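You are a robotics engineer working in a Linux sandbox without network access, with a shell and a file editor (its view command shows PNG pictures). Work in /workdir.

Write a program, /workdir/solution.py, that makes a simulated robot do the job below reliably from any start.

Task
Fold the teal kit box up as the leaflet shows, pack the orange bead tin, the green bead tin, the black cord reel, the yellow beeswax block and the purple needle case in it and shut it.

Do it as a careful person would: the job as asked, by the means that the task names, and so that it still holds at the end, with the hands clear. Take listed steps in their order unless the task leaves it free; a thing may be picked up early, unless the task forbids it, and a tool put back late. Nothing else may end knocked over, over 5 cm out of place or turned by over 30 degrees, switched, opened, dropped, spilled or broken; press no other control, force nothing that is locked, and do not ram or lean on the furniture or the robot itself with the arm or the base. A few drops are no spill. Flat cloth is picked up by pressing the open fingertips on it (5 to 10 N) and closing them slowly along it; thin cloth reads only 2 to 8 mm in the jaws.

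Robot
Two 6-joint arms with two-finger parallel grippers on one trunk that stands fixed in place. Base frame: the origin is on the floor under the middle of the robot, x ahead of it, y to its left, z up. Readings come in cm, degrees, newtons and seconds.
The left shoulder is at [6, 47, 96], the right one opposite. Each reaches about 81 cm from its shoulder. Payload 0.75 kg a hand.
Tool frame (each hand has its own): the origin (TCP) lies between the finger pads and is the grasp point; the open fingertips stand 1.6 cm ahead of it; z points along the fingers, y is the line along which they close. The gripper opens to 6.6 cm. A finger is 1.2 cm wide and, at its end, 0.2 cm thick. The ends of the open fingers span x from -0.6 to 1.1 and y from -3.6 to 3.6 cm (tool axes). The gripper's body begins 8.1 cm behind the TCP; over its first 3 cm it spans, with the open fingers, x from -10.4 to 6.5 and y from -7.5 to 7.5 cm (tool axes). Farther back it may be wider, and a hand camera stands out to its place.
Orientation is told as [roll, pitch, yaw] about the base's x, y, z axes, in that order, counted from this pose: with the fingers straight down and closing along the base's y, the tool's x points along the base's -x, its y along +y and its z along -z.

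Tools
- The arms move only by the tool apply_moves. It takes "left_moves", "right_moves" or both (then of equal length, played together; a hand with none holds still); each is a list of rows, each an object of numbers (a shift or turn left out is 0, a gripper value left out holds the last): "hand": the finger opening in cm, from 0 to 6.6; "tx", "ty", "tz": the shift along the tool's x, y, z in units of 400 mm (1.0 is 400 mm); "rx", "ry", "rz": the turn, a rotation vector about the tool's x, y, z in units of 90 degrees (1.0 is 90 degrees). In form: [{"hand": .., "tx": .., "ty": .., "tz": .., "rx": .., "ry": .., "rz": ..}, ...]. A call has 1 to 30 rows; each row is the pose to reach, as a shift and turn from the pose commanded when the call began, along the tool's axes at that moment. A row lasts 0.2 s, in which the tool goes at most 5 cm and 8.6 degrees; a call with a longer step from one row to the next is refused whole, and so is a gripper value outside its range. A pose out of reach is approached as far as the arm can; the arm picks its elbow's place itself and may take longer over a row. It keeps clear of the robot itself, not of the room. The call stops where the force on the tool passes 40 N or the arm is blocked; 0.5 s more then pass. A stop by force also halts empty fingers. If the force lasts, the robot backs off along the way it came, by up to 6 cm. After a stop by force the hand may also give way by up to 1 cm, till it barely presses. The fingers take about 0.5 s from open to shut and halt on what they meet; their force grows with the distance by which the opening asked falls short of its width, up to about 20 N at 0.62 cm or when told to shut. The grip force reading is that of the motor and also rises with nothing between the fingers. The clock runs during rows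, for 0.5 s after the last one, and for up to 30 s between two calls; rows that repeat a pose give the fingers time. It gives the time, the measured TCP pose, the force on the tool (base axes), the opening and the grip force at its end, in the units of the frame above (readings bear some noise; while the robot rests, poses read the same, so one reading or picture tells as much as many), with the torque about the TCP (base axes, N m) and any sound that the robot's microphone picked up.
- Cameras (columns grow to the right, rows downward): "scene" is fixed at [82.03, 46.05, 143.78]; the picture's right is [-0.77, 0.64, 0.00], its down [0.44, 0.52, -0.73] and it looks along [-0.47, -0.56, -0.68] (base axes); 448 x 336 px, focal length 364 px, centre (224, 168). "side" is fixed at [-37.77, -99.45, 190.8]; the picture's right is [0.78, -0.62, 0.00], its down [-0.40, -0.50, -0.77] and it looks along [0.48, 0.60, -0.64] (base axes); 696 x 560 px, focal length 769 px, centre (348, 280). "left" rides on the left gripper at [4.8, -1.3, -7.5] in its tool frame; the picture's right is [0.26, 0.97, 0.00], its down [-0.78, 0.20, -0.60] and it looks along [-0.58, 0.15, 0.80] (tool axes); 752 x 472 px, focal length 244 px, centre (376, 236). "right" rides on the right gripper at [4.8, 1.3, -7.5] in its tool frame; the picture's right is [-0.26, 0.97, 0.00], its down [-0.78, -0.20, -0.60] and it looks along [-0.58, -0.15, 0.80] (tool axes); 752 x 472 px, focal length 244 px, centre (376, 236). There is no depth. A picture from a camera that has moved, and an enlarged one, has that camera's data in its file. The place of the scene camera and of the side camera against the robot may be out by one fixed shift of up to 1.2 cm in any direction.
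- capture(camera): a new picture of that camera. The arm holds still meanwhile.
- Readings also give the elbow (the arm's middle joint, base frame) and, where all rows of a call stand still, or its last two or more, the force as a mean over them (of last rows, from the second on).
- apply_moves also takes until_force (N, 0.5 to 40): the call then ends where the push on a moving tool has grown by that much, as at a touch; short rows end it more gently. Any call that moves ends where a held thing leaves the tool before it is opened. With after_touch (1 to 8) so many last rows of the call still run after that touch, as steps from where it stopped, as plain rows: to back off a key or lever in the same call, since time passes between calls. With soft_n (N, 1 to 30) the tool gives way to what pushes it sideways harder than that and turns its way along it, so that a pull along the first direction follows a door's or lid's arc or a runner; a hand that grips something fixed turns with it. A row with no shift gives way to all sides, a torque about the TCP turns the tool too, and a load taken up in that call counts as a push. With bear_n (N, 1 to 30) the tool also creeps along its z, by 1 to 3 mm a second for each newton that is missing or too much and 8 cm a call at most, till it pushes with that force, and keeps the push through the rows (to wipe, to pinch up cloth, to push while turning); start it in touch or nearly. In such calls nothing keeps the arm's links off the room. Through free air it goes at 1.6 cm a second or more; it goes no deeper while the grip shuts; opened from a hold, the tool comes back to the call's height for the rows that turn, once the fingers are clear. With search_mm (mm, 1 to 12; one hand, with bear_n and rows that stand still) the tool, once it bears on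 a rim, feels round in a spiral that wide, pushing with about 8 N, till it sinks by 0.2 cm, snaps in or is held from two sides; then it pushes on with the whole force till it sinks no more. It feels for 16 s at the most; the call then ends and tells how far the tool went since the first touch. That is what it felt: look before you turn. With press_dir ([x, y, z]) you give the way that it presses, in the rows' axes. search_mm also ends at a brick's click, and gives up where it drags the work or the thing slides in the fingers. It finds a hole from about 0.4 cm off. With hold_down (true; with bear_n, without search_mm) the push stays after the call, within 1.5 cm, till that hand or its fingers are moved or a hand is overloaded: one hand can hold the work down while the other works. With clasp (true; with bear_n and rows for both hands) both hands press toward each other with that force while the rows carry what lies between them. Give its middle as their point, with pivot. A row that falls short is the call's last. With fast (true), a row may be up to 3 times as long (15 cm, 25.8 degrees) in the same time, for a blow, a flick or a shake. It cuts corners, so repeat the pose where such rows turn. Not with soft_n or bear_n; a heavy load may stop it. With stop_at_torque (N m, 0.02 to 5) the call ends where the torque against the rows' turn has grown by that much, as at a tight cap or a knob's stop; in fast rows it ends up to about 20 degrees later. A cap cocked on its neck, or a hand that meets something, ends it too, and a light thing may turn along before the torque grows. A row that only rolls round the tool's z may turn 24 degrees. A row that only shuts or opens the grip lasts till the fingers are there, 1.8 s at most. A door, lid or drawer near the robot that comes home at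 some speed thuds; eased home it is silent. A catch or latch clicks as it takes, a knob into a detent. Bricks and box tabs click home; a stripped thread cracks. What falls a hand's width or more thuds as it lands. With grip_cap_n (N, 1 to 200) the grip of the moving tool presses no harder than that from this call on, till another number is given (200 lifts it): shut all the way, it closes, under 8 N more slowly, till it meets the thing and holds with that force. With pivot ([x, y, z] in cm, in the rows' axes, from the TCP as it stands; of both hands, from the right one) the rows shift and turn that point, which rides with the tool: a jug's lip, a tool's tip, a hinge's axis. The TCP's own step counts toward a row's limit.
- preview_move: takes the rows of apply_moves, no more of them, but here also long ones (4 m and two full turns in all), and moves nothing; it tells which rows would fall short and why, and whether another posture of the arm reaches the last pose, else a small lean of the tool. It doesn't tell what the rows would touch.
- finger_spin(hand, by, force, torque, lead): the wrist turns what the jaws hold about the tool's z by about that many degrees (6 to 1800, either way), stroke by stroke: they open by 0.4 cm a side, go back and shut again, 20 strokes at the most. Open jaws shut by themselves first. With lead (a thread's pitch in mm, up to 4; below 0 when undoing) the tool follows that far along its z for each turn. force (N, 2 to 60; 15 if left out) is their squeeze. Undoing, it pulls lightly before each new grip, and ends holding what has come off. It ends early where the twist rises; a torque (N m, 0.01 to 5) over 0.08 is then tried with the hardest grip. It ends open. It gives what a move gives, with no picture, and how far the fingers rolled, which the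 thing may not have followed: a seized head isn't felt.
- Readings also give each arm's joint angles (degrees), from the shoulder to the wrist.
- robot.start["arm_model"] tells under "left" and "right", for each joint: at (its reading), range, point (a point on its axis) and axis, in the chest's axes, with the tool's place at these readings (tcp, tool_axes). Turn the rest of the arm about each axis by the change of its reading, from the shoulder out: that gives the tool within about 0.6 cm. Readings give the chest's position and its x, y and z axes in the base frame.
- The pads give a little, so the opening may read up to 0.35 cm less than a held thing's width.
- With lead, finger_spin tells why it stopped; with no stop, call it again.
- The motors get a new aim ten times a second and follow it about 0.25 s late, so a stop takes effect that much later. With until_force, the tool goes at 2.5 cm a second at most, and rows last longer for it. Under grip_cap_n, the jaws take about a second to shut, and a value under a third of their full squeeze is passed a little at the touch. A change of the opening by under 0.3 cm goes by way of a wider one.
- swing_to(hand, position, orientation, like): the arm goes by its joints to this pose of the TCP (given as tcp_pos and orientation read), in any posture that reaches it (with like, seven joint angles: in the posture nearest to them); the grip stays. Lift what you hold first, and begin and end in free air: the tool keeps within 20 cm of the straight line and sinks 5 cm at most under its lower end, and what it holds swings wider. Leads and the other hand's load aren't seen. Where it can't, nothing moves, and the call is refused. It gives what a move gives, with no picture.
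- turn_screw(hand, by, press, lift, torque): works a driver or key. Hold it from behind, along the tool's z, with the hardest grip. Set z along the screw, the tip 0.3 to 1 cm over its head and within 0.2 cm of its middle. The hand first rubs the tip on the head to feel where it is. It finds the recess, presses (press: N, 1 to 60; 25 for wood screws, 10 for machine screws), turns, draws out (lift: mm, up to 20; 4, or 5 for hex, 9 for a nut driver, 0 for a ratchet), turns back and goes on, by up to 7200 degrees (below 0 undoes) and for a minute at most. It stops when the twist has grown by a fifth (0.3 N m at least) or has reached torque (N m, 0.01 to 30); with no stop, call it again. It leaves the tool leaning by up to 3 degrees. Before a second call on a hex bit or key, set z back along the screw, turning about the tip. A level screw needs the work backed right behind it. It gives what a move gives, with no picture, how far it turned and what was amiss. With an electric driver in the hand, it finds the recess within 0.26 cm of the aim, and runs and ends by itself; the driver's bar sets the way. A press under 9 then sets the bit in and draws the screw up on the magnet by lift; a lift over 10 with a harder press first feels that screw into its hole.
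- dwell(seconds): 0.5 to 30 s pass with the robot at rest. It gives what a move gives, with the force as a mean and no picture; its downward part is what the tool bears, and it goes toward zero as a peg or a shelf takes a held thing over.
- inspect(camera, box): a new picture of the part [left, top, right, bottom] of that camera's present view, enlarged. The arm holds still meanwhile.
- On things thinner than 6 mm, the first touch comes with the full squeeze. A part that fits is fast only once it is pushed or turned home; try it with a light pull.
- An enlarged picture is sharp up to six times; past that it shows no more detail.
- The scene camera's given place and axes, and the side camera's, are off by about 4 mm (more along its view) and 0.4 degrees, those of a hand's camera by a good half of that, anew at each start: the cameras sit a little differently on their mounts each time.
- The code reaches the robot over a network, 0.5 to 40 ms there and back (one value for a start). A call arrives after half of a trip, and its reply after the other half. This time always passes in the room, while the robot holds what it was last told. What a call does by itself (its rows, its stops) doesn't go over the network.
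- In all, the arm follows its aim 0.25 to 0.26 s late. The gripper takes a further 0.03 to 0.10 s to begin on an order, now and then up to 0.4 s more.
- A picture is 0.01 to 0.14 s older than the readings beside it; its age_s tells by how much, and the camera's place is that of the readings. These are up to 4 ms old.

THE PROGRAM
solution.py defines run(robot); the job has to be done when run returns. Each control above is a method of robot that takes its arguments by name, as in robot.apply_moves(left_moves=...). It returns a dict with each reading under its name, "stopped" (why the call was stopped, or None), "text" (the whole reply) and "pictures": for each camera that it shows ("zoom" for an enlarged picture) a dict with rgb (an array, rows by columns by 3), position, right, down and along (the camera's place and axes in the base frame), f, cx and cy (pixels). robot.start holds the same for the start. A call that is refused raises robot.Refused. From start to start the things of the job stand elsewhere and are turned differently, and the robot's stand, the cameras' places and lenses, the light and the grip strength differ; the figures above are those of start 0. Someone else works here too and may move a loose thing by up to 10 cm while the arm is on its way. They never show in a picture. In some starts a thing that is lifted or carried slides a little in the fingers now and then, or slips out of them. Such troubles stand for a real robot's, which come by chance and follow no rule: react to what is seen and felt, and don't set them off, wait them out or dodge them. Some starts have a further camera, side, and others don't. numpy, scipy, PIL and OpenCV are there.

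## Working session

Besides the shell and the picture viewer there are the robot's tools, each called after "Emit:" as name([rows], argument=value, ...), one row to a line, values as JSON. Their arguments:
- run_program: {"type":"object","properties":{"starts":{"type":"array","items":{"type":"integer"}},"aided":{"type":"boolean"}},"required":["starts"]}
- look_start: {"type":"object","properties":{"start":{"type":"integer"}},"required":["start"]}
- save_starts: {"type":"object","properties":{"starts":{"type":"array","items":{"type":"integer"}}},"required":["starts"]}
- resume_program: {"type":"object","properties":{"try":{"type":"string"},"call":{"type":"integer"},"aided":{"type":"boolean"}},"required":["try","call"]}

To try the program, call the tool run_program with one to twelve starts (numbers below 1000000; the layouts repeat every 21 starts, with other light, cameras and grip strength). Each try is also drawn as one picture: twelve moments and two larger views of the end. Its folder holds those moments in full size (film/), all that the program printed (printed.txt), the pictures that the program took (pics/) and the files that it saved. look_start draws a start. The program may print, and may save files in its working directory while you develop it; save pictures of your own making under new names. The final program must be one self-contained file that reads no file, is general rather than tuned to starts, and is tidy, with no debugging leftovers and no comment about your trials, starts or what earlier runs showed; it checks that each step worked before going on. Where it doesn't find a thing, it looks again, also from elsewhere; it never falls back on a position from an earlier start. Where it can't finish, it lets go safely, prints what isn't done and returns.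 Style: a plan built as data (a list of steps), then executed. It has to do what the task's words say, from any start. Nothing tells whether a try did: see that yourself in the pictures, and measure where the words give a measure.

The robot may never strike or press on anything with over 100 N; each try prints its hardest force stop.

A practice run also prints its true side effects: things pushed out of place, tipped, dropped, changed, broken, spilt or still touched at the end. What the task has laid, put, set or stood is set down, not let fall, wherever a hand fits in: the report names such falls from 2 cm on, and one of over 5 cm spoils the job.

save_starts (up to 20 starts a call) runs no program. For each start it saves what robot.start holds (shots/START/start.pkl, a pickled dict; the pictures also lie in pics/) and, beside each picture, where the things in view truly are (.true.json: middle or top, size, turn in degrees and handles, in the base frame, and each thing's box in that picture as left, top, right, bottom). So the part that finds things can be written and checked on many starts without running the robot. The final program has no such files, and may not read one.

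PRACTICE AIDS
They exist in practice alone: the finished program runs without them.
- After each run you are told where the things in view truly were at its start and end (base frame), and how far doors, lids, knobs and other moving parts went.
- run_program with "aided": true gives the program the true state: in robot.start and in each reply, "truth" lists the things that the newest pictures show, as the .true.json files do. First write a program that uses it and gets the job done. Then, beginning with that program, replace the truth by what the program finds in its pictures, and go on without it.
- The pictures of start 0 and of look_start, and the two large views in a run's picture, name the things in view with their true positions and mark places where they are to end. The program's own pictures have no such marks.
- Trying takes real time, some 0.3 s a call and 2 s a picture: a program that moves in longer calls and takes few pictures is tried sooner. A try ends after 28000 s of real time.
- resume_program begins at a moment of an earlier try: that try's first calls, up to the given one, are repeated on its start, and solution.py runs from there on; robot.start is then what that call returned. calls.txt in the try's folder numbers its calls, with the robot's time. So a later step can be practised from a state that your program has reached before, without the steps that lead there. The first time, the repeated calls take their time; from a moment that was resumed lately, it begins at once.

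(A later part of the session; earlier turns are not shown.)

Emit:
run_program(starts=[29,35,31,33,21,22,25,27,28,30,32], aided=true)

```text
start 29: the program ran to its end; ended at 1643 s after 959 calls; force stops 0; side effects: none; picture: runs/098_start29/film.png
truly, at the start (base frame, cm): teal kit box middle [44.7, 16.5, 74.1], turned -168.0 degrees; orange bead tin middle [41.9, -20.4, 75.0], turned -39.0 degrees; teal kit box inside top [44.7, 16.4, 74.3], turned -168.0 degrees; green bead tin middle [35.8, -13.6, 75.0], turned 60.0 degrees; black cord reel middle [48.5, -15.3, 75.1], turned 62.0 degrees; yellow beeswax block middle [28.3, -16.6, 74.9], turned 92.0 degrees; purple needle case middle [55.7, -14.9, 74.8], turned -139.0 degrees; teal kit box right back ear middle [36.0, 5.9, 74.1], turned to 0.0 degrees (shut 90.0, open 0.0); teal kit box right side middle [34.1, 14.2, 74.1], turned to 0.0 degrees (shut 90.0, open 0.0); teal kit box right lid wing middle [38.8, -2.1, 74.1], turned to 0.0 degrees (shut 90.0, open 0.0); teal kit box back wall middle [46.5, 8.2, 74.1], turned to -0.0 degrees (shut 90.0, open 0.0); teal kit box lid middle [48.3, 0.3, 74.1], turned to 0.0 degrees (shut 90.0, open 0.0); teal kit box right front ear middle [32.3, 22.8, 74.1], turned to -0.0 degrees (shut 90.0, open 0.0); teal kit box front wall middle [42.9, 24.9, 74.1], turned to -0.0 degrees (shut 90.0, open 0.0); teal kit box lid flap middle [49.9, -7.1, 74.1], turned to 0.0 degrees (shut 90.0, open 0.0); teal kit box wall top middle [42.3, 27.3, 74.1], turned to 0.0 degrees (shut 90.0, open 0.0)
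truly, at the end (base frame, cm): teal kit box middle [33.5, 16.0, 74.1], turned -1.0 degrees; orange bead tin middle [29.2, 17.7, 75.3], turned -6.0 degrees; teal kit box inside top [33.5, 16.1, 74.3], turned -1.0 degrees; green bead tin middle [37.9, 17.4, 75.3], turned 90.0 degrees; black cord reel middle [33.1, 18.4, 75.4], turned 139.0 degrees; yellow beeswax block middle [30.4, 13.8, 75.2], turned 178.0 degrees; purple needle case middle [36.5, 13.7, 75.1], turned 179.0 degrees; teal kit box lid middle [33.5, 16.6, 78.2], turned to 94.5 degrees (shut 90.0, open 0.0); teal kit box left back ear middle [27.4, 21.9, 76.3], turned to 96.1 degrees (shut 90.0, open 0.0); teal kit box back wall middle [33.6, 22.4, 76.3], turned to 88.1 degrees (shut 90.0, open 0.0); teal kit box left lid wing middle [25.5, 16.6, 76.6], turned to 99.1 degrees (shut 90.0, open 0.0); teal kit box left side middle [24.8, 16.2, 76.3], turned to 89.8 degrees (shut 90.0, open 0.0); teal kit box wall top middle [33.3, 9.9, 78.4], turned to 94.6 degrees (shut 90.0, open 0.0); teal kit box right back ear middle [39.8, 21.6, 76.3], turned to 96.1 degrees (shut 90.0, open 0.0); teal kit box left front ear middle [27.4, 10.0, 76.3], turned to 89.5 degrees (shut 90.0, open 0.0); teal kit box lid flap middle [33.3, 10.7, 76.2], turned to 85.2 degrees (shut 90.0, open 0.0)
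truly, parts that move: teal kit box right back ear turns from 90 (shut) to 0 (open) degrees: 0 at the start, -33.8 to 172 on the way, 96.1 at the end; teal kit box right side turns from 90 (shut) to 0 (open) degrees: 0 at the start, 0 to 147.8 on the way, 89.8 at the end; teal kit box right lid wing turns from 90 (shut) to 0 (open) degrees: 0 at the start, 0 to 172 on the way, 98.9 at the end; teal kit box back wall turns from 90 (shut) to 0 (open) degrees: -0 at the start, -0.4 to 88.1 on the way, 88.1 at the end; teal kit box lid turns from 90 (shut) to 0 (open) degrees: 0 at the start, -0.7 to 94.5 on the way, 94.5 at the end; teal kit box right front ear turns from 90 (shut) to 0 (open) degrees: -0 at the start, -33.8 to 143.8 on the way, 89.5 at the end; teal kit box front wall turns from 90 (shut) to 0 (open) degrees: -0 at the start, -0.4 to 92.1 on the way, 89.4 at the end; teal kit box lid flap turns from 90 (shut) to 0 (open) degrees: 0 at the start, 0 to 132.1 on the way, 85.2 at the end
RS31 RS68 RS82 LS29 LS68 LS80 LS76 LS77 RS88 LF80 RF79 LB77 RB82 WT1 WT9 WT11 WT12 WT13 WT14 WT18 WT17 WT21 WT17 WT26 WT35 WT60 FW28 IW96 LB103 RB103 LW31 LW68 LW100 RW39 RW69 RW98 FL40 FL68 BW38 ! yellow- yellow+ purple+ orange+ green+ black- black+ LID91 | calls 959 t 1643 real 1713 cpu 61

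start 35: the program ran to its end; ended at 1803 s after 1135 calls; force stops 2, the hardest at 49 N; side effects: none; picture: runs/098_start35/film.png
truly, at the start (base frame, cm): teal kit box middle [34.4, 11.7, 74.1], turned -104.0 degrees; orange bead tin middle [36.0, -17.4, 75.0], turned -5.0 degrees; teal kit box inside top [34.6, 11.6, 74.3], turned -104.0 degrees; green bead tin middle [54.9, -18.4, 75.0], turned 14.0 degrees; black cord reel middle [27.7, -5.8, 75.1], turned -71.0 degrees; yellow beeswax block middle [27.3, -20.0, 74.9], turned 158.0 degrees; purple needle case middle [47.8, -20.7, 74.8], turned 73.0 degrees; teal kit box front wall middle [26.1, 13.7, 74.1], turned to -0.0 degrees (shut 90.0, open 0.0); teal kit box back wall middle [42.8, 9.6, 74.1], turned to -0.0 degrees (shut 90.0, open 0.0); teal kit box wall top middle [23.7, 14.3, 74.1], turned to -0.0 degrees (shut 90.0, open 0.0); teal kit box right side middle [31.9, 1.1, 74.1], turned to 0.0 degrees (shut 90.0, open 0.0); teal kit box left side middle [37.0, 22.2, 74.1], turned to 0.0 degrees (shut 90.0, open 0.0); teal kit box inner wall middle [21.3, 14.8, 74.1], turned to 0.0 degrees (shut 90.0, open 0.0); teal kit box right front ear middle [23.4, 3.2, 74.1], turned to -0.0 degrees (shut 90.0, open 0.0); teal kit box left front ear middle [28.4, 24.2, 74.1], turned to -0.0 degrees (shut 90.0, open 0.0); teal kit box right back ear middle [40.2, -0.8, 74.1], turned to 0.0 degrees (shut 90.0, open 0.0)
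truly, at the end (base frame, cm): teal kit box middle [33.9, 16.0, 74.2], turned 0.0 degrees; orange bead tin middle [30.2, 17.2, 75.3], turned 15.0 degrees; teal kit box inside top [33.9, 16.2, 74.3], turned 0.0 degrees; green bead tin middle [38.6, 17.0, 75.3], turned 38.0 degrees; black cord reel middle [34.0, 18.7, 75.4], turned 25.0 degrees; yellow beeswax block middle [30.2, 13.8, 75.2], turned -179.0 degrees; purple needle case middle [37.1, 13.5, 75.2], turned 179.0 degrees; teal kit box right lid wing middle [41.8, 21.5, 82.9], turned to 102.4 degrees (shut 90.0, open 0.0); teal kit box lid flap middle [33.9, 19.5, 88.2], turned to 86.6 degrees (shut 90.0, open 0.0); teal kit box lid middle [33.9, 23.1, 83.1], turned to 57.4 degrees (shut 90.0, open 0.0); teal kit box right back ear middle [40.1, 22.0, 76.2], turned to 91.7 degrees (shut 90.0, open 0.0); teal kit box right side middle [42.5, 16.0, 76.3], turned to 91.6 degrees (shut 90.0, open 0.0); teal kit box back wall middle [33.9, 23.7, 75.9], turned to 51.9 degrees (shut 90.0, open 0.0); teal kit box left lid wing middle [26.0, 21.6, 82.9], turned to 98.9 degrees (shut 90.0, open 0.0); red warp roller middle [42.6, 44.0, 77.0], turned -90.0 degrees; brass thumb nut middle [52.7, 44.3, 75.4], turned 90.0 degrees
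truly, parts that move: teal kit box front wall turns from 90 (shut) to 0 (open) degrees: -0 at the start, -0.3 to 94.1 on the way, 89.3 at the end; teal kit box back wall turns from 90 (shut) to 0 (open) degrees: -0 at the start, -0.3 to 52.6 on the way, 51.9 at the end; teal kit box wall top turns from 90 (shut) to 0 (open) degrees: -0 at the start, -0.1 to 123.2 on the way, 95.1 at the end; teal kit box right side turns from 90 (shut) to 0 (open) degrees: 0 at the start, 0 to 143.5 on the way, 91.6 at the end; teal kit box left side turns from 90 (shut) to 0 (open) degrees: 0 at the start, 0 to 145.9 on the way, 91.7 at the end; teal kit box inner wall turns from 90 (shut) to 0 (open) degrees: 0 at the start, -5 to 107.8 on the way, 84 at the end; teal kit box right front ear turns from 90 (shut) to 0 (open) degrees: -0 at the start, -21.4 to 142.9 on the way, 89.6 at the end; teal kit box left front ear turns from 90 (shut) to 0 (open) degrees: -0 at the start, -27.6 to 136.7 on the way, 89.6 at the end
LS24 LS67 ! LS79 LS83 RS21 RS23 RS66 RS76 RS85 RF79 LB77 RB80 LF73 WT4 WT20 WT34 WT64 FW33 IW96 LB103 RB103 LW30 LW69 LW99 ! RW0 RW30 RW69 RW75 RW102 FL23 FL14 FL63 BW41 yellow+ purple+ orange+ green+ black- black+ ! LID38 LID57 ! LID59 ! LID56 ! LID59 LID59 TROUBLE the lid doesn't stay as it should | calls 1135 t 1803 real 1935 cpu 67

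start 31: the program ran to its end; ended at 1268 s after 747 calls; force stops 1, the hardest at 53 N; side effects: none; picture: runs/098_start31/film.png
truly, at the start (base frame, cm): teal kit box middle [42.7, 25.4, 74.1], turned -87.0 degrees; orange bead tin middle [45.3, -0.4, 75.0], turned 97.0 degrees; teal kit box inside top [42.9, 25.4, 74.3], turned -87.0 degrees; green bead tin middle [40.0, 7.4, 75.0], turned -156.0 degrees; black cord reel middle [32.9, 2.1, 75.1], turned 39.0 degrees; yellow beeswax block middle [53.3, 5.7, 74.9], turned 90.0 degrees; purple needle case middle [60.7, 4.2, 74.8], turned 29.0 degrees; teal kit box right front ear middle [34.5, 14.2, 74.1], turned to -0.0 degrees (shut 90.0, open 0.0); teal kit box inner wall middle [29.2, 24.7, 74.1], turned to 0.0 degrees (shut 90.0, open 0.0); teal kit box wall top middle [31.7, 24.9, 74.1], turned to -0.0 degrees (shut 90.0, open 0.0); teal kit box front wall middle [34.2, 25.0, 74.1], turned to -0.0 degrees (shut 90.0, open 0.0); teal kit box right side middle [43.3, 14.6, 74.1], turned to 0.0 degrees (shut 90.0, open 0.0); teal kit box left front ear middle [33.4, 35.8, 74.1], turned to -0.0 degrees (shut 90.0, open 0.0); teal kit box left side middle [42.2, 36.2, 74.1], turned to 0.0 degrees (shut 90.0, open 0.0); teal kit box right back ear middle [51.8, 15.1, 74.1], turned to 0.0 degrees (shut 90.0, open 0.0); teal kit box back wall middle [51.3, 25.9, 74.1], turned to -0.0 degrees (shut 90.0, open 0.0)
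truly, at the end (base frame, cm): teal kit box middle [38.7, 15.5, 74.2], turned -8.0 degrees; orange bead tin middle [34.7, 19.0, 75.3], turned 85.0 degrees; teal kit box inside top [38.7, 15.6, 74.3], turned -8.0 degrees; green bead tin middle [43.2, 16.7, 75.3], turned -153.0 degrees; black cord reel middle [38.7, 18.1, 75.4], turned -34.0 degrees; yellow beeswax block middle [34.6, 14.2, 75.2], turned 173.0 degrees; purple needle case middle [41.3, 13.0, 75.2], turned -8.0 degrees; teal kit box right back ear middle [45.7, 20.6, 76.3], turned to 90.6 degrees (shut 90.0, open 0.0); teal kit box back wall middle [39.6, 21.9, 76.3], turned to 87.4 degrees (shut 90.0, open 0.0); teal kit box right lid wing middle [46.7, 14.8, 76.5], turned to 97.5 degrees (shut 90.0, open 0.0); teal kit box lid middle [38.8, 16.2, 78.1], turned to 95.8 degrees (shut 90.0, open 0.0); teal kit box right side middle [47.3, 14.2, 76.3], turned to 89.8 degrees (shut 90.0, open 0.0); teal kit box left back ear middle [33.4, 22.3, 76.3], turned to 90.5 degrees (shut 90.0, open 0.0); teal kit box wall top middle [37.8, 9.4, 78.4], turned to 95.1 degrees (shut 90.0, open 0.0); teal kit box right front ear middle [43.7, 8.6, 76.3], turned to 89.5 degrees (shut 90.0, open 0.0); teal kit box lid flap middle [37.9, 10.2, 76.1], turned to 83.7 degrees (shut 90.0, open 0.0)
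truly, parts that move: teal kit box right front ear turns from 90 (shut) to 0 (open) degrees: -0 at the start, -19.1 to 136.4 on the way, 89.5 at the end; teal kit box inner wall turns from 90 (shut) to 0 (open) degrees: 0 at the start, -4.6 to 108.7 on the way, 83.9 at the end; teal kit box wall top turns from 90 (shut) to 0 (open) degrees: -0 at the start, -0.1 to 119.8 on the way, 95.1 at the end; teal kit box front wall turns from 90 (shut) to 0 (open) degrees: -0 at the start, -0.3 to 93.5 on the way, 89.3 at the end; teal kit box right side turns from 90 (shut) to 0 (open) degrees: 0 at the start, 0 to 143.4 on the way, 89.8 at the end; teal kit box left front ear turns from 90 (shut) to 0 (open) degrees: -0 at the start, -21 to 143.8 on the way, 89.5 at the end; teal kit box left side turns from 90 (shut) to 0 (open) degrees: 0 at the start, 0 to 143 on the way, 89.8 at the end; teal kit box right back ear turns from 90 (shut) to 0 (open) degrees: 0 at the start, -19.1 to 172 on the way, 90.6 at the end
LS22 LS68 LS82 RS19 RS44 RS68 RS82 LF79 RF74 RB72 LB82 WT10 WT26 WT58 FW31 IW96 LB103 RB103 LW34 LW68 LW99 RW35 RW69 RW98 ! FL0 FL32 FL67 BW39 yellow+ purple- purple+ orange+ green+ black+ LID90 | calls 747 t 1268 real 1384 cpu 43

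start 33: the program ran to its end; ended at 1230 s after 731 calls; force stops 7, the hardest at 51 N; side effects: none; picture: runs/098_start33/film.png
truly, at the start (base frame, cm): teal kit box middle [44.4, 23.1, 74.1], turned 78.0 degrees; orange bead tin middle [27.3, 3.9, 75.0], turned 88.0 degrees; teal kit box inside top [44.2, 23.1, 74.3], turned 78.0 degrees; green bead tin middle [54.0, 1.7, 75.0], turned 72.0 degrees; black cord reel middle [38.1, -5.1, 75.1], turned -12.0 degrees; yellow beeswax block middle [51.2, -4.5, 74.9], turned -84.0 degrees; purple needle case middle [37.9, 1.9, 74.8], turned 83.0 degrees; teal kit box back wall middle [36.0, 24.9, 74.1], turned to -0.0 degrees (shut 90.0, open 0.0); teal kit box lid middle [28.1, 26.7, 74.1], turned to -0.0 degrees (shut 90.0, open 0.0); teal kit box left side middle [42.0, 12.5, 74.1], turned to 0.0 degrees (shut 90.0, open 0.0); teal kit box left front ear middle [50.6, 10.7, 74.1], turned to -0.0 degrees (shut 90.0, open 0.0); teal kit box right back ear middle [38.4, 35.5, 74.1], turned to 0.0 degrees (shut 90.0, open 0.0); teal kit box right lid wing middle [29.9, 36.3, 74.1], turned to 0.0 degrees (shut 90.0, open 0.0); teal kit box left back ear middle [33.7, 14.4, 74.1], turned to 0.0 degrees (shut 90.0, open 0.0); teal kit box left lid wing middle [25.7, 17.2, 74.1], turned to 0.0 degrees (shut 90.0, open 0.0); teal kit box lid flap middle [20.7, 28.3, 74.1], turned to -0.0 degrees (shut 90.0, open 0.0)
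truly, at the end (base frame, cm): teal kit box middle [39.0, 7.3, 74.1], turned 174.0 degrees; orange bead tin middle [59.7, 40.1, 75.0], turned 127.0 degrees; teal kit box inside top [39.0, 7.2, 74.3], turned 174.0 degrees; green bead tin middle [54.0, 1.7, 75.0], turned 72.0 degrees; black cord reel middle [59.5, 44.7, 75.1], turned 152.0 degrees; yellow beeswax block middle [51.2, -4.5, 74.9], turned -84.0 degrees; purple needle case middle [52.0, 42.0, 74.8], turned 86.0 degrees; teal kit box right back ear middle [31.7, 0.8, 76.5], turned to 62.6 degrees (shut 90.0, open 0.0); teal kit box right side middle [30.2, 8.2, 76.3], turned to 84.8 degrees (shut 90.0, open 0.0); teal kit box right front ear middle [33.6, 14.3, 76.5], turned to 83.0 degrees (shut 90.0, open 0.0); teal kit box right lid wing middle [27.6, -8.5, 74.2], turned to 0.1 degrees (shut 90.0, open 0.0); teal kit box inner wall middle [39.8, 14.5, 79.0], turned to 72.2 degrees (shut 90.0, open 0.0); teal kit box back wall middle [38.2, -1.2, 74.2], turned to 0.2 degrees (shut 90.0, open 0.0); teal kit box wall top middle [40.0, 16.4, 77.9], turned to 34.0 degrees (shut 90.0, open 0.0); teal kit box lid middle [37.4, -9.2, 74.2], turned to -0.2 degrees (shut 90.0, open 0.0); teal kit box left back ear middle [45.1, -0.7, 76.5], turned to 58.2 degrees (shut 90.0, open 0.0)
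truly, parts that move: teal kit box back wall turns from 90 (shut) to 0 (open) degrees: -0 at the start, -0.3 to 4.7 on the way, 0.2 at the end; teal kit box lid turns from 90 (shut) to 0 (open) degrees: -0 at the start, -0.7 to 0.1 on the way, -0.2 at the end; teal kit box left side turns from 90 (shut) to 0 (open) degrees: 0 at the start, 0 to 147.5 on the way, 84.1 at the end; teal kit box left front ear turns from 90 (shut) to 0 (open) degrees: -0 at the start, -30.3 to 134 on the way, 82.4 at the end; teal kit box right back ear turns from 90 (shut) to 0 (open) degrees: 0 at the start, -28.6 to 144.4 on the way, 62.6 at the end; teal kit box right lid wing turns from 90 (shut) to 0 (open) degrees: 0 at the start, -0.3 to 0.1 on the way, 0.1 at the end; teal kit box left back ear turns from 90 (shut) to 0 (open) degrees: 0 at the start, -30.3 to 138.1 on the way, 58.2 at the end; teal kit box left lid wing turns from 90 (shut) to 0 (open) degrees: 0 at the start, 0 to 0.1 on the way, 0.1 at the end
LS27 LS68 LS85 RS31 RS68 RS84 LF75 ! RF79 ! LB74 RB79 ! WT12 WT23 WT69 FW23 ! IW70 IW36 ! IW24 IW12 IW63 ! IW71 ! IW63 TROUBLE the inner wall doesn't stay as it should | calls 731 t 1230 real 1399 cpu 35

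start 21: the program ran to its end; ended at 1595 s after 891 calls; force stops 1, the hardest at 41 N; side effects: none; picture: runs/098_start21/film.png
truly, at the start (base frame, cm): teal kit box middle [37.9, 0.2, 74.1], turned 14.0 degrees; orange bead tin middle [43.3, -22.2, 75.0], turned -88.0 degrees; teal kit box inside top [37.8, 0.4, 74.3], turned 14.0 degrees; green bead tin middle [33.0, -22.4, 75.0], turned 96.0 degrees; black cord reel middle [53.1, -14.1, 75.1], turned 121.0 degrees; yellow beeswax block middle [50.8, -20.8, 74.9], turned -136.0 degrees; purple needle case middle [59.8, -14.3, 74.8], turned 33.0 degrees; teal kit box back wall middle [35.8, 8.5, 74.1], turned to -0.0 degrees (shut 90.0, open 0.0); teal kit box lid middle [33.8, 16.3, 74.1], turned to -0.0 degrees (shut 90.0, open 0.0); teal kit box left back ear middle [25.3, 5.8, 74.1], turned to 0.0 degrees (shut 90.0, open 0.0); teal kit box left lid wing middle [24.2, 14.1, 74.1], turned to 0.0 degrees (shut 90.0, open 0.0); teal kit box right back ear middle [46.2, 11.1, 74.1], turned to 0.0 degrees (shut 90.0, open 0.0); teal kit box left side middle [27.4, -2.5, 74.1], turned to 0.0 degrees (shut 90.0, open 0.0); teal kit box right lid wing middle [43.2, 19.0, 74.1], turned to 0.0 degrees (shut 90.0, open 0.0); teal kit box right side middle [48.4, 2.9, 74.1], turned to 0.0 degrees (shut 90.0, open 0.0); teal kit box lid flap middle [31.9, 23.7, 74.1], turned to 0.0 degrees (shut 90.0, open 0.0)
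truly, at the end (base frame, cm): teal kit box middle [33.8, 20.2, 74.1], turned 0.0 degrees; orange bead tin middle [29.3, 22.6, 75.3], turned -135.0 degrees; teal kit box inside top [33.8, 20.4, 74.3], turned 0.0 degrees; green bead tin middle [38.2, 22.5, 75.3], turned 101.0 degrees; black cord reel middle [33.7, 22.6, 75.4], turned 124.0 degrees; yellow beeswax block middle [29.5, 18.5, 75.2], turned -180.0 degrees; purple needle case middle [36.6, 18.1, 75.1], turned -1.0 degrees; teal kit box right back ear middle [40.0, 26.1, 76.3], turned to 95.9 degrees (shut 90.0, open 0.0); teal kit box right lid wing middle [41.8, 20.6, 76.9], turned to 96.7 degrees (shut 90.0, open 0.0); teal kit box right side middle [42.4, 20.3, 76.3], turned to 90.3 degrees (shut 90.0, open 0.0); teal kit box back wall middle [33.8, 26.7, 76.3], turned to 87.9 degrees (shut 90.0, open 0.0); teal kit box lid middle [33.8, 20.9, 78.4], turned to 92.3 degrees (shut 90.0, open 0.0); teal kit box left back ear middle [27.6, 26.1, 76.3], turned to 95.9 degrees (shut 90.0, open 0.0); teal kit box right front ear middle [39.7, 14.2, 76.3], turned to 89.5 degrees (shut 90.0, open 0.0); teal kit box wall top middle [33.8, 14.1, 78.4], turned to 92.4 degrees (shut 90.0, open 0.0); red warp roller middle [52.6, 44.0, 77.0], turned -90.0 degrees
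truly, parts that move: teal kit box back wall turns from 90 (shut) to 0 (open) degrees: -0 at the start, -0.3 to 87.9 on the way, 87.9 at the end; teal kit box lid turns from 90 (shut) to 0 (open) degrees: -0 at the start, -0.4 to 94.2 on the way, 92.3 at the end; teal kit box left back ear turns from 90 (shut) to 0 (open) degrees: 0 at the start, -27.9 to 172 on the way, 95.9 at the end; teal kit box left lid wing turns from 90 (shut) to 0 (open) degrees: 0 at the start, 0 to 172 on the way, 99.1 at the end; teal kit box right back ear turns from 90 (shut) to 0 (open) degrees: 0 at the start, -26.4 to 172 on the way, 95.9 at the end; teal kit box left side turns from 90 (shut) to 0 (open) degrees: 0 at the start, 0 to 146.5 on the way, 90.3 at the end; teal kit box right lid wing turns from 90 (shut) to 0 (open) degrees: 0 at the start, 0 to 172 on the way, 96.7 at the end; teal kit box right side turns from 90 (shut) to 0 (open) degrees: 0 at the start, 0 to 145.6 on the way, 90.3 at the end
LS25 LS68 LS78 LS87 RS23 RS20 RS25 RS68 RS77 RS65 RS86 LF80 ! RF77 LB78 RB79 WT12 WT14 WT13 WT16 WT29 WT59 FW33 IW96 LB104 RB103 LW37 LW69 LW101 RW40 RW68 RW97 FL-0 FL38 FL68 BW40 yellow- yellow+ purple- purple+ orange- orange+ green- green+ black- black+ LID91 | calls 891 t 1595 real 1597 cpu 62

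start 22: the program ran to its end; ended at 1400 s after 844 calls; force stops 1, the hardest at 40 N; side effects: none; picture: runs/098_start22/film.png
truly, at the start (base frame, cm): teal kit box middle [31.9, 10.4, 74.1], turned -104.0 degrees; orange bead tin middle [30.4, -9.5, 75.0], turned -111.0 degrees; teal kit box inside top [32.1, 10.3, 74.3], turned -104.0 degrees; green bead tin middle [55.3, -7.0, 75.0], turned -37.0 degrees; black cord reel middle [32.2, -19.2, 75.1], turned 147.0 degrees; yellow beeswax block middle [44.5, -14.8, 74.9], turned 66.0 degrees; purple needle case middle [53.3, -18.5, 74.8], turned -16.0 degrees; teal kit box back wall middle [40.3, 8.4, 74.1], turned to -0.0 degrees (shut 90.0, open 0.0); teal kit box right side middle [29.4, -0.2, 74.1], turned to 0.0 degrees (shut 90.0, open 0.0); teal kit box right back ear middle [37.7, -2.1, 74.1], turned to 0.0 degrees (shut 90.0, open 0.0); teal kit box front wall middle [23.6, 12.4, 74.1], turned to -0.0 degrees (shut 90.0, open 0.0); teal kit box left side middle [34.5, 20.9, 74.1], turned to 0.0 degrees (shut 90.0, open 0.0); teal kit box left back ear middle [42.7, 18.9, 74.1], turned to 0.0 degrees (shut 90.0, open 0.0); teal kit box lid middle [48.1, 6.5, 74.1], turned to -0.0 degrees (shut 90.0, open 0.0); teal kit box wall top middle [21.2, 13.0, 74.1], turned to -0.0 degrees (shut 90.0, open 0.0); teal kit box right front ear middle [20.9, 1.9, 74.1], turned to -0.0 degrees (shut 90.0, open 0.0)
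truly, at the end (base frame, cm): teal kit box middle [34.6, 16.4, 74.1], turned 0.0 degrees; orange bead tin middle [30.1, 17.4, 75.3], turned -106.0 degrees; teal kit box inside top [34.6, 16.6, 74.3], turned 0.0 degrees; green bead tin middle [39.1, 17.9, 75.3], turned -20.0 degrees; black cord reel middle [34.7, 18.7, 75.4], turned 89.0 degrees; yellow beeswax block middle [30.1, 14.0, 75.2], turned -179.0 degrees; purple needle case middle [37.5, 13.9, 75.1], turned 0.0 degrees; teal kit box right back ear middle [40.8, 22.4, 76.3], turned to 90.5 degrees (shut 90.0, open 0.0); teal kit box right lid wing middle [42.6, 16.8, 76.7], turned to 95.9 degrees (shut 90.0, open 0.0); teal kit box back wall middle [34.6, 22.9, 76.3], turned to 87.3 degrees (shut 90.0, open 0.0); teal kit box right side middle [43.2, 16.4, 76.3], turned to 89.3 degrees (shut 90.0, open 0.0); teal kit box lid middle [34.6, 17.1, 78.3], turned to 94.1 degrees (shut 90.0, open 0.0); teal kit box left back ear middle [28.3, 22.5, 76.3], turned to 90.1 degrees (shut 90.0, open 0.0); teal kit box right front ear middle [40.5, 10.3, 76.3], turned to 89.5 degrees (shut 90.0, open 0.0); teal kit box wall top middle [34.5, 10.3, 78.5], turned to 86.3 degrees (shut 90.0, open 0.0); teal kit box lid flap middle [34.5, 11.1, 76.4], turned to 85.5 degrees (shut 90.0, open 0.0)
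truly, parts that move: teal kit box back wall turns from 90 (shut) to 0 (open) degrees: -0 at the start, -0.3 to 87.3 on the way, 87.3 at the end; teal kit box right side turns from 90 (shut) to 0 (open) degrees: 0 at the start, 0 to 132.8 on the way, 89.3 at the end; teal kit box right back ear turns from 90 (shut) to 0 (open) degrees: 0 at the start, -4.4 to 172 on the way, 90.5 at the end; teal kit box front wall turns from 90 (shut) to 0 (open) degrees: -0 at the start, -0.1 to 94 on the way, 89.3 at the end; teal kit box left side turns from 90 (shut) to 0 (open) degrees: 0 at the start, 0 to 147 on the way, 89.3 at the end; teal kit box left back ear turns from 90 (shut) to 0 (open) degrees: 0 at the start, -28.6 to 161.2 on the way, 90.1 at the end; teal kit box lid turns from 90 (shut) to 0 (open) degrees: -0 at the start, -0.8 to 94.1 on the way, 94.1 at the end; teal kit box wall top turns from 90 (shut) to 0 (open) degrees: -0 at the start, -0 to 120.3 on the way, 86.3 at the end
LS23 LS67 ! LS76 LS84 RS22 RS68 RS75 RS77 RS79 LF77 RF79 LB78 RB83 WT10 WT24 WT38 WT62 FW31 IW96 LB97 RB103 LW27 LW21 LW34 LW66 LW97 RW32 RW68 RW86 FL27 FL68 BW38 yellow+ purple+ orange+ green+ ! black- black- black+ LID92 | calls 844 t 1400 real 1443 cpu 53

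start 25: the program ran to its end; ended at 1538 s after 885 calls; force stops 3, the hardest at 52 N; side effects: none; picture: runs/098_start25/film.png
truly, at the start (base frame, cm): teal kit box middle [38.5, 36.5, 74.1], turned -134.0 degrees; orange bead tin middle [29.8, 1.5, 75.0], turned 157.0 degrees; teal kit box inside top [38.6, 36.4, 74.3], turned -134.0 degrees; green bead tin middle [28.3, 9.5, 75.0], turned -92.0 degrees; black cord reel middle [48.3, -4.1, 75.1], turned -46.0 degrees; yellow beeswax block middle [39.0, 2.7, 74.9], turned 6.0 degrees; purple needle case middle [55.3, -0.4, 74.8], turned -23.0 degrees; teal kit box back wall middle [44.7, 30.6, 74.1], turned to -0.0 degrees (shut 90.0, open 0.0); teal kit box left side middle [46.0, 44.3, 74.1], turned to 0.0 degrees (shut 90.0, open 0.0); teal kit box left back ear middle [52.1, 38.4, 74.1], turned to 0.0 degrees (shut 90.0, open 0.0); teal kit box front wall middle [32.4, 42.5, 74.1], turned to -0.0 degrees (shut 90.0, open 0.0); teal kit box right side middle [31.0, 28.8, 74.1], turned to 0.0 degrees (shut 90.0, open 0.0); teal kit box lid middle [50.5, 25.0, 74.1], turned to -0.0 degrees (shut 90.0, open 0.0); teal kit box wall top middle [30.6, 44.2, 74.1], turned to -0.0 degrees (shut 90.0, open 0.0); teal kit box left front ear middle [39.7, 50.4, 74.1], turned to -0.0 degrees (shut 90.0, open 0.0); teal kit box right back ear middle [37.1, 22.9, 74.1], turned to 0.0 degrees (shut 90.0, open 0.0)
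truly, at the end (base frame, cm): teal kit box middle [35.0, 11.7, 74.2], turned -8.0 degrees; orange bead tin middle [30.9, 14.4, 75.3], turned 166.0 degrees; teal kit box inside top [35.1, 11.9, 74.3], turned -8.0 degrees; green bead tin middle [39.7, 12.9, 75.3], turned -92.0 degrees; black cord reel middle [35.3, 14.0, 75.4], turned -4.0 degrees; yellow beeswax block middle [30.6, 10.7, 75.2], turned -11.0 degrees; purple needle case middle [37.0, 9.3, 75.2], turned -9.0 degrees; teal kit box right back ear middle [42.1, 16.9, 76.3], turned to 89.3 degrees (shut 90.0, open 0.0); teal kit box right lid wing middle [43.0, 11.0, 76.6], turned to 97.4 degrees (shut 90.0, open 0.0); teal kit box back wall middle [36.0, 18.2, 76.3], turned to 87.3 degrees (shut 90.0, open 0.0); teal kit box right side middle [43.6, 10.5, 76.3], turned to 89.8 degrees (shut 90.0, open 0.0); teal kit box lid middle [35.1, 12.4, 78.2], turned to 95.2 degrees (shut 90.0, open 0.0); teal kit box left back ear middle [29.8, 18.7, 76.3], turned to 89.3 degrees (shut 90.0, open 0.0); teal kit box right front ear middle [40.0, 4.8, 76.3], turned to 89.5 degrees (shut 90.0, open 0.0); teal kit box wall top middle [34.1, 5.7, 78.4], turned to 95.0 degrees (shut 90.0, open 0.0); teal kit box lid flap middle [34.3, 6.5, 76.2], turned to 84.3 degrees (shut 90.0, open 0.0)
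truly, parts that move: teal kit box back wall turns from 90 (shut) to 0 (open) degrees: -0 at the start, -0.3 to 87.3 on the way, 87.3 at the end; teal kit box left side turns from 90 (shut) to 0 (open) degrees: 0 at the start, 0 to 140.1 on the way, 89.8 at the end; teal kit box left back ear turns from 90 (shut) to 0 (open) degrees: 0 at the start, -12.9 to 172 on the way, 89.3 at the end; teal kit box front wall turns from 90 (shut) to 0 (open) degrees: -0 at the start, -0.1 to 94.9 on the way, 89.3 at the end; teal kit box right side turns from 90 (shut) to 0 (open) degrees: 0 at the start, 0 to 142.7 on the way, 89.8 at the end; teal kit box lid turns from 90 (shut) to 0 (open) degrees: -0 at the start, -0.8 to 95.2 on the way, 95.2 at the end; teal kit box wall top turns from 90 (shut) to 0 (open) degrees: -0 at the start, -0.1 to 114.5 on the way, 95 at the end; teal kit box left front ear turns from 90 (shut) to 0 (open) degrees: -0 at the start, -12.9 to 141.8 on the way, 89.5 at the end
! RS-0 RS22 RS68 RS76 RS84 LS24 LS67 LS79 LS63 LS81 LF78 RF77 LB77 RB81 WT3 WT19 WT56 ! FW1 FW33 IW41 IW96 LB104 RB103 LW29 LW61 LW99 ! RW1 RW32 RW68 RW98 ! FL7 FL36 FL67 BW37 yellow+ purple+ orange+ green+ black+ LID91 | calls 885 t 1538 real 1576 cpu 61

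start 27: the program ran to its end; ended at 1806 s after 1126 calls; force stops 1, the hardest at 56 N; side effects: none; picture: runs/098_start27/film.png
truly, at the start (base frame, cm): teal kit box middle [31.4, 16.9, 74.1], turned -77.0 degrees; orange bead tin middle [27.1, -2.7, 75.0], turned 76.0 degrees; teal kit box inside top [31.5, 17.0, 74.3], turned -77.0 degrees; green bead tin middle [58.4, -7.2, 75.0], turned -66.0 degrees; black cord reel middle [35.0, -1.8, 75.1], turned 1.0 degrees; yellow beeswax block middle [49.3, 0.8, 74.9], turned -68.0 degrees; purple needle case middle [49.7, -5.7, 74.8], turned -168.0 degrees; teal kit box right side middle [33.9, 6.4, 74.1], turned to 0.0 degrees (shut 90.0, open 0.0); teal kit box right front ear middle [25.3, 4.4, 74.1], turned to -0.0 degrees (shut 90.0, open 0.0); teal kit box right back ear middle [42.2, 8.4, 74.1], turned to 0.0 degrees (shut 90.0, open 0.0); teal kit box left lid wing middle [45.6, 30.4, 74.1], turned to 0.0 degrees (shut 90.0, open 0.0); teal kit box left back ear middle [37.2, 29.4, 74.1], turned to 0.0 degrees (shut 90.0, open 0.0); teal kit box lid middle [47.6, 20.8, 74.1], turned to -0.0 degrees (shut 90.0, open 0.0); teal kit box back wall middle [39.7, 18.9, 74.1], turned to -0.0 degrees (shut 90.0, open 0.0); teal kit box right lid wing middle [50.1, 11.3, 74.1], turned to 0.0 degrees (shut 90.0, open 0.0); teal kit box left side middle [28.9, 27.4, 74.1], turned to 0.0 degrees (shut 90.0, open 0.0)
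truly, at the end (base frame, cm): teal kit box middle [35.2, 2.3, 74.1], turned -11.0 degrees; orange bead tin middle [30.2, 2.6, 75.3], turned -93.0 degrees; teal kit box inside top [35.3, 2.5, 74.3], turned -11.0 degrees; green bead tin middle [39.5, 2.1, 75.3], turned -37.0 degrees; black cord reel middle [36.1, 4.7, 75.4], turned 27.0 degrees; yellow beeswax block middle [31.4, -0.6, 75.2], turned -178.0 degrees; purple needle case middle [37.4, -0.6, 75.1], turned 166.0 degrees; teal kit box lid flap middle [36.8, 10.1, 87.2], turned to 77.3 degrees (shut 90.0, open 0.0); teal kit box right lid wing middle [44.8, 9.1, 81.3], turned to 96.8 degrees (shut 90.0, open 0.0); teal kit box lid middle [37.2, 12.2, 81.1], turned to 79.9 degrees (shut 90.0, open 0.0); teal kit box right back ear middle [42.5, 6.4, 76.3], turned to 103.7 degrees (shut 90.0, open 0.0); teal kit box left lid wing middle [29.1, 12.2, 81.3], turned to 99.5 degrees (shut 90.0, open 0.0); teal kit box back wall middle [36.9, 10.6, 74.7], turned to 14.5 degrees (shut 90.0, open 0.0); teal kit box right side middle [43.8, 0.6, 76.3], turned to 88.8 degrees (shut 90.0, open 0.0); teal kit box left back ear middle [30.1, 8.9, 76.3], turned to 103.7 degrees (shut 90.0, open 0.0); teal kit box wall top middle [34.0, -3.7, 78.5], turned to 86.4 degrees (shut 90.0, open 0.0)
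truly, parts that move: teal kit box right side turns from 90 (shut) to 0 (open) degrees: 0 at the start, 0 to 149.2 on the way, 88.8 at the end; teal kit box right front ear turns from 90 (shut) to 0 (open) degrees: -0 at the start, -39.9 to 138.1 on the way, 89.6 at the end; teal kit box right back ear turns from 90 (shut) to 0 (open) degrees: 0 at the start, -39.9 to 172 on the way, 103.7 at the end; teal kit box left lid wing turns from 90 (shut) to 0 (open) degrees: 0 at the start, 0 to 172 on the way, 99.5 at the end; teal kit box left back ear turns from 90 (shut) to 0 (open) degrees: 0 at the start, -18.1 to 172 on the way, 103.7 at the end; teal kit box lid turns from 90 (shut) to 0 (open) degrees: -0 at the start, -0.5 to 132.2 on the way, 79.9 at the end; teal kit box back wall turns from 90 (shut) to 0 (open) degrees: -0 at the start, -0.3 to 40.9 on the way, 14.5 at the end; teal kit box right lid wing turns from 90 (shut) to 0 (open) degrees: 0 at the start, 0 to 172 on the way, 96.8 at the end
RS28 RS69 RS77 RS89 LS27 LS68 LS82 LF78 RF76 LB80 RB75 WT6 WT15 WT19 WT29 WT60 FW31 IW96 LB104 RB103 LW39 LW68 LW92 ! RW-2 RW33 RW69 RW96 FL32 FL68 BW13 BW19 BW23 yellow+ purple- ! purple- purple- orange+ green+ black+ purple+ ! LID49 ! LID66 ! LID67 ! LID67 ! LID82 LID82 TROUBLE the lid doesn't stay as it should | calls 1126 t 1806 real 1830 cpu 63

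start 28: the program ran to its end; ended at 1447 s after 806 calls; force stops 0; side effects: none; picture: runs/098_start28/film.png
truly, at the start (base frame, cm): teal kit box middle [50.3, 28.5, 74.1], turned 75.0 degrees; orange bead tin middle [44.3, 11.1, 75.0], turned -147.0 degrees; teal kit box inside top [50.2, 28.5, 74.3], turned 75.0 degrees; green bead tin middle [57.3, -2.7, 75.0], turned 27.0 degrees; black cord reel middle [39.3, 1.5, 75.1], turned -9.0 degrees; yellow beeswax block middle [42.0, -4.3, 74.9], turned -70.0 degrees; purple needle case middle [29.5, 1.0, 74.8], turned -76.0 degrees; teal kit box right side middle [53.1, 39.0, 74.1], turned to 0.0 degrees (shut 90.0, open 0.0); teal kit box right back ear middle [44.9, 41.1, 74.1], turned to 0.0 degrees (shut 90.0, open 0.0); teal kit box back wall middle [42.0, 30.7, 74.1], turned to -0.0 degrees (shut 90.0, open 0.0); teal kit box right front ear middle [61.6, 36.7, 74.1], turned to -0.0 degrees (shut 90.0, open 0.0); teal kit box front wall middle [58.6, 26.3, 74.1], turned to -0.0 degrees (shut 90.0, open 0.0); teal kit box right lid wing middle [36.5, 42.3, 74.1], turned to 0.0 degrees (shut 90.0, open 0.0); teal kit box lid middle [34.2, 32.8, 74.1], turned to 0.0 degrees (shut 90.0, open 0.0); teal kit box wall top middle [61.0, 25.7, 74.1], turned to 0.0 degrees (shut 90.0, open 0.0); red warp roller middle [52.6, 54.0, 77.0], turned -90.0 degrees
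truly, at the end (base frame, cm): teal kit box middle [34.7, 11.6, 74.1], turned -8.0 degrees; orange bead tin middle [30.2, 14.4, 75.3], turned -129.0 degrees; teal kit box inside top [34.7, 11.8, 74.3], turned -8.0 degrees; green bead tin middle [39.1, 12.6, 75.3], turned 59.0 degrees; black cord reel middle [34.6, 14.5, 75.4], turned 37.0 degrees; yellow beeswax block middle [30.2, 10.6, 75.2], turned 171.0 degrees; purple needle case middle [37.1, 9.3, 75.1], turned -8.0 degrees; teal kit box right back ear middle [41.7, 16.8, 76.3], turned to 89.3 degrees (shut 90.0, open 0.0); teal kit box right lid wing middle [42.5, 10.9, 76.7], turned to 102.2 degrees (shut 90.0, open 0.0); teal kit box back wall middle [35.6, 18.1, 76.3], turned to 87.2 degrees (shut 90.0, open 0.0); teal kit box right side middle [43.2, 10.4, 76.3], turned to 89.7 degrees (shut 90.0, open 0.0); teal kit box lid middle [34.8, 12.3, 78.3], turned to 94.5 degrees (shut 90.0, open 0.0); teal kit box left back ear middle [29.4, 18.6, 76.3], turned to 89.4 degrees (shut 90.0, open 0.0); teal kit box right front ear middle [39.6, 4.7, 76.3], turned to 89.5 degrees (shut 90.0, open 0.0); teal kit box wall top middle [33.8, 5.6, 78.5], turned to 82.9 degrees (shut 90.0, open 0.0); teal kit box lid flap middle [33.9, 6.4, 76.4], turned to 85.1 degrees (shut 90.0, open 0.0)
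truly, parts that move: teal kit box right side turns from 90 (shut) to 0 (open) degrees: 0 at the start, 0 to 137.6 on the way, 89.7 at the end; teal kit box right back ear turns from 90 (shut) to 0 (open) degrees: 0 at the start, -7.2 to 172 on the way, 89.3 at the end; teal kit box back wall turns from 90 (shut) to 0 (open) degrees: -0 at the start, -0.2 to 87.2 on the way, 87.2 at the end; teal kit box right front ear turns from 90 (shut) to 0 (open) degrees: -0 at the start, -7.3 to 139.1 on the way, 89.5 at the end; teal kit box front wall turns from 90 (shut) to 0 (open) degrees: -0 at the start, -0.2 to 93 on the way, 89.4 at the end; teal kit box right lid wing turns from 90 (shut) to 0 (open) degrees: 0 at the start, 0 to 172 on the way, 102.2 at the end; teal kit box lid turns from 90 (shut) to 0 (open) degrees: 0 at the start, -0.6 to 95.1 on the way, 94.5 at the end; teal kit box wall top turns from 90 (shut) to 0 (open) degrees: 0 at the start, 0 to 113.6 on the way, 82.9 at the end
LS24 LS68 LS77 LS80 RS28 RS68 LS85 RS78 RS79 LF79 RF79 LB80 RB78 WT11 WT26 WT60 FW26 IW96 LB103 RB104 LW38 LW68 LW92 RW42 RW68 RW84 RW102 FL38 FL67 BW40 yellow+ purple+ orange+ green+ black+ LID91 | calls 806 t 1447 real 1488 cpu 45

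start 30: the program ran to its end; ended at 1439 s after 855 calls; force stops 0; side effects: none; picture: runs/098_start30/film.png
truly, at the start (base frame, cm): teal kit box middle [37.9, 7.4, 74.1], turned -82.0 degrees; orange bead tin middle [39.0, -19.6, 75.0], turned 92.0 degrees; teal kit box inside top [38.1, 7.4, 74.3], turned -82.0 degrees; green bead tin middle [28.4, -14.0, 75.0], turned 93.0 degrees; black cord reel middle [47.0, -20.6, 75.1], turned -157.0 degrees; yellow beeswax block middle [52.5, -11.2, 74.9], turned -32.0 degrees; purple needle case middle [38.1, -11.8, 74.8], turned -72.0 degrees; teal kit box front wall middle [29.4, 6.2, 74.1], turned to -0.0 degrees (shut 90.0, open 0.0); teal kit box wall top middle [27.0, 5.8, 74.1], turned to -0.0 degrees (shut 90.0, open 0.0); teal kit box left side middle [36.4, 18.1, 74.1], turned to 0.0 degrees (shut 90.0, open 0.0); teal kit box left front ear middle [27.7, 16.8, 74.1], turned to -0.0 degrees (shut 90.0, open 0.0); teal kit box inner wall middle [24.5, 5.5, 74.1], turned to 0.0 degrees (shut 90.0, open 0.0); teal kit box back wall middle [46.4, 8.5, 74.1], turned to -0.0 degrees (shut 90.0, open 0.0); teal kit box right side middle [39.4, -3.4, 74.1], turned to 0.0 degrees (shut 90.0, open 0.0); teal kit box left back ear middle [44.9, 19.2, 74.1], turned to 0.0 degrees (shut 90.0, open 0.0); teal kit box right front ear middle [30.7, -4.5, 74.1], turned to -0.0 degrees (shut 90.0, open 0.0)
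truly, at the end (base frame, cm): teal kit box middle [33.7, 16.2, 74.2], turned -1.0 degrees; orange bead tin middle [29.5, 16.7, 75.3], turned 98.0 degrees; teal kit box inside top [33.7, 16.4, 74.3], turned -1.0 degrees; green bead tin middle [38.2, 18.0, 75.3], turned 157.0 degrees; black cord reel middle [33.7, 18.7, 75.4], turned -170.0 degrees; yellow beeswax block middle [29.8, 13.3, 75.2], turned -3.0 degrees; purple needle case middle [36.7, 14.0, 75.2], turned -5.0 degrees; teal kit box right back ear middle [40.0, 22.1, 76.3], turned to 91.7 degrees (shut 90.0, open 0.0); teal kit box right lid wing middle [41.7, 16.6, 76.5], turned to 97.7 degrees (shut 90.0, open 0.0); teal kit box back wall middle [33.8, 22.7, 76.3], turned to 87.5 degrees (shut 90.0, open 0.0); teal kit box right side middle [42.4, 16.1, 76.3], turned to 89.8 degrees (shut 90.0, open 0.0); teal kit box lid middle [33.7, 16.9, 78.1], turned to 95.6 degrees (shut 90.0, open 0.0); teal kit box left back ear middle [27.6, 22.3, 76.3], turned to 91.9 degrees (shut 90.0, open 0.0); teal kit box right front ear middle [39.6, 10.0, 76.3], turned to 89.5 degrees (shut 90.0, open 0.0); teal kit box wall top middle [33.6, 10.1, 78.4], turned to 95.1 degrees (shut 90.0, open 0.0); red warp roller middle [47.6, 44.0, 77.0], turned -90.0 degrees
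truly, parts that move: teal kit box front wall turns from 90 (shut) to 0 (open) degrees: -0 at the start, -0.3 to 94.2 on the way, 89.3 at the end; teal kit box wall top turns from 90 (shut) to 0 (open) degrees: -0 at the start, -0 to 120.4 on the way, 95.1 at the end; teal kit box left side turns from 90 (shut) to 0 (open) degrees: 0 at the start, 0 to 145.4 on the way, 89.8 at the end; teal kit box left front ear turns from 90 (shut) to 0 (open) degrees: -0 at the start, -26.1 to 136.7 on the way, 89.5 at the end; teal kit box inner wall turns from 90 (shut) to 0 (open) degrees: 0 at the start, -4 to 108.5 on the way, 83.9 at the end; teal kit box back wall turns from 90 (shut) to 0 (open) degrees: -0 at the start, -0.3 to 87.5 on the way, 87.5 at the end; teal kit box right side turns from 90 (shut) to 0 (open) degrees: 0 at the start, 0 to 141.6 on the way, 89.8 at the end; teal kit box left back ear turns from 90 (shut) to 0 (open) degrees: 0 at the start, -26.1 to 172 on the way, 91.9 at the end
LS24 LS67 LS83 RS20 RS21 RS19 RS68 RS74 RS82 RF80 LB79 RB80 LF75 WT4 WT6 WT13 WT22 WT25 WT34 WT65 FW33 IW96 LB103 RB103 LW28 LW68 LW99 RW31 RW69 RW98 FL25 FL67 BW35 yellow- yellow+ purple- purple+ orange+ green+ black- black+ LID89 | calls 855 t 1439 real 1553 cpu 51

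start 32: the program ran to its end; ended at 1424 s after 866 calls; force stops 1, the hardest at 47 N; side effects: none; picture: runs/098_start32/film.png
truly, at the start (base frame, cm): teal kit box middle [45.7, 22.5, 74.1], turned 6.0 degrees; orange bead tin middle [30.6, -7.9, 75.0], turned -104.0 degrees; teal kit box inside top [45.6, 22.7, 74.3], turned 6.0 degrees; green bead tin middle [29.3, 6.1, 75.0], turned -148.0 degrees; black cord reel middle [38.2, -1.7, 75.1], turned 82.0 degrees; yellow beeswax block middle [44.9, 1.8, 74.9], turned -121.0 degrees; purple needle case middle [52.4, -5.2, 74.8], turned -125.0 degrees; teal kit box back wall middle [44.7, 31.1, 74.1], turned to -0.0 degrees (shut 90.0, open 0.0); teal kit box left back ear middle [34.0, 29.9, 74.1], turned to 0.0 degrees (shut 90.0, open 0.0); teal kit box lid middle [43.9, 39.1, 74.1], turned to 0.0 degrees (shut 90.0, open 0.0); teal kit box left lid wing middle [34.1, 38.3, 74.1], turned to 0.0 degrees (shut 90.0, open 0.0); teal kit box left side middle [34.9, 21.4, 74.1], turned to 0.0 degrees (shut 90.0, open 0.0); teal kit box right back ear middle [55.5, 32.1, 74.1], turned to 0.0 degrees (shut 90.0, open 0.0); teal kit box lid flap middle [43.1, 46.6, 74.1], turned to 0.0 degrees (shut 90.0, open 0.0); teal kit box right lid wing middle [53.6, 40.4, 74.1], turned to 0.0 degrees (shut 90.0, open 0.0); teal kit box right side middle [56.4, 23.7, 74.1], turned to 0.0 degrees (shut 90.0, open 0.0)
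truly, at the end (base frame, cm): teal kit box middle [37.4, 15.0, 74.2], turned -1.0 degrees; orange bead tin middle [32.8, 17.9, 75.3], turned -105.0 degrees; teal kit box inside top [37.4, 15.2, 74.3], turned -1.0 degrees; green bead tin middle [42.0, 16.2, 75.3], turned -109.0 degrees; black cord reel middle [37.1, 17.8, 75.4], turned -173.0 degrees; yellow beeswax block middle [33.5, 13.2, 75.2], turned 179.0 degrees; purple needle case middle [40.4, 13.0, 75.2], turned -2.0 degrees; teal kit box wall top middle [37.3, 8.9, 78.4], turned to 95.1 degrees (shut 90.0, open 0.0); teal kit box lid middle [37.4, 15.7, 78.3], turned to 94.2 degrees (shut 90.0, open 0.0); teal kit box lid flap middle [37.3, 9.7, 76.4], turned to 85.4 degrees (shut 90.0, open 0.0); teal kit box inner wall middle [37.3, 9.3, 76.3], turned to 83.9 degrees (shut 90.0, open 0.0); teal kit box front wall middle [37.3, 8.6, 76.3], turned to 89.3 degrees (shut 90.0, open 0.0); teal kit box right front ear middle [43.2, 8.8, 76.3], turned to 89.5 degrees (shut 90.0, open 0.0); teal kit box right lid wing middle [45.4, 15.3, 76.7], turned to 97.9 degrees (shut 90.0, open 0.0); teal kit box left front ear middle [31.3, 9.0, 76.3], turned to 89.5 degrees (shut 90.0, open 0.0); teal kit box right side middle [46.0, 14.9, 76.3], turned to 89.9 degrees (shut 90.0, open 0.0)
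truly, parts that move: teal kit box back wall turns from 90 (shut) to 0 (open) degrees: -0 at the start, -0.4 to 87.5 on the way, 87.5 at the end; teal kit box left back ear turns from 90 (shut) to 0 (open) degrees: 0 at the start, -35.6 to 172 on the way, 92.7 at the end; teal kit box lid turns from 90 (shut) to 0 (open) degrees: 0 at the start, -0.5 to 95.5 on the way, 94.2 at the end; teal kit box left lid wing turns from 90 (shut) to 0 (open) degrees: 0 at the start, 0 to 172 on the way, 97.9 at the end; teal kit box left side turns from 90 (shut) to 0 (open) degrees: 0 at the start, 0 to 148.2 on the way, 89.9 at the end; teal kit box right back ear turns from 90 (shut) to 0 (open) degrees: 0 at the start, -22.6 to 172 on the way, 92.7 at the end; teal kit box lid flap turns from 90 (shut) to 0 (open) degrees: 0 at the start, 0 to 138.8 on the way, 85.4 at the end; teal kit box right lid wing turns from 90 (shut) to 0 (open) degrees: 0 at the start, 0 to 172 on the way, 97.9 at the end
LS27 LS68 LS81 LS88 RS30 RS68 RS82 LF76 ! RF79 LB71 RB82 WT8 WT28 WT65 FW27 IW96 LB103 RB105 LW32 LW68 LW98 RW59 RW98 FL35 FL68 BW37 ! yellow- ! yellow- ! yellow- purple- purple+ orange+ green+ black+ yellow- yellow+ LID91 | calls 866 t 1424 real 1465 cpu 59
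```

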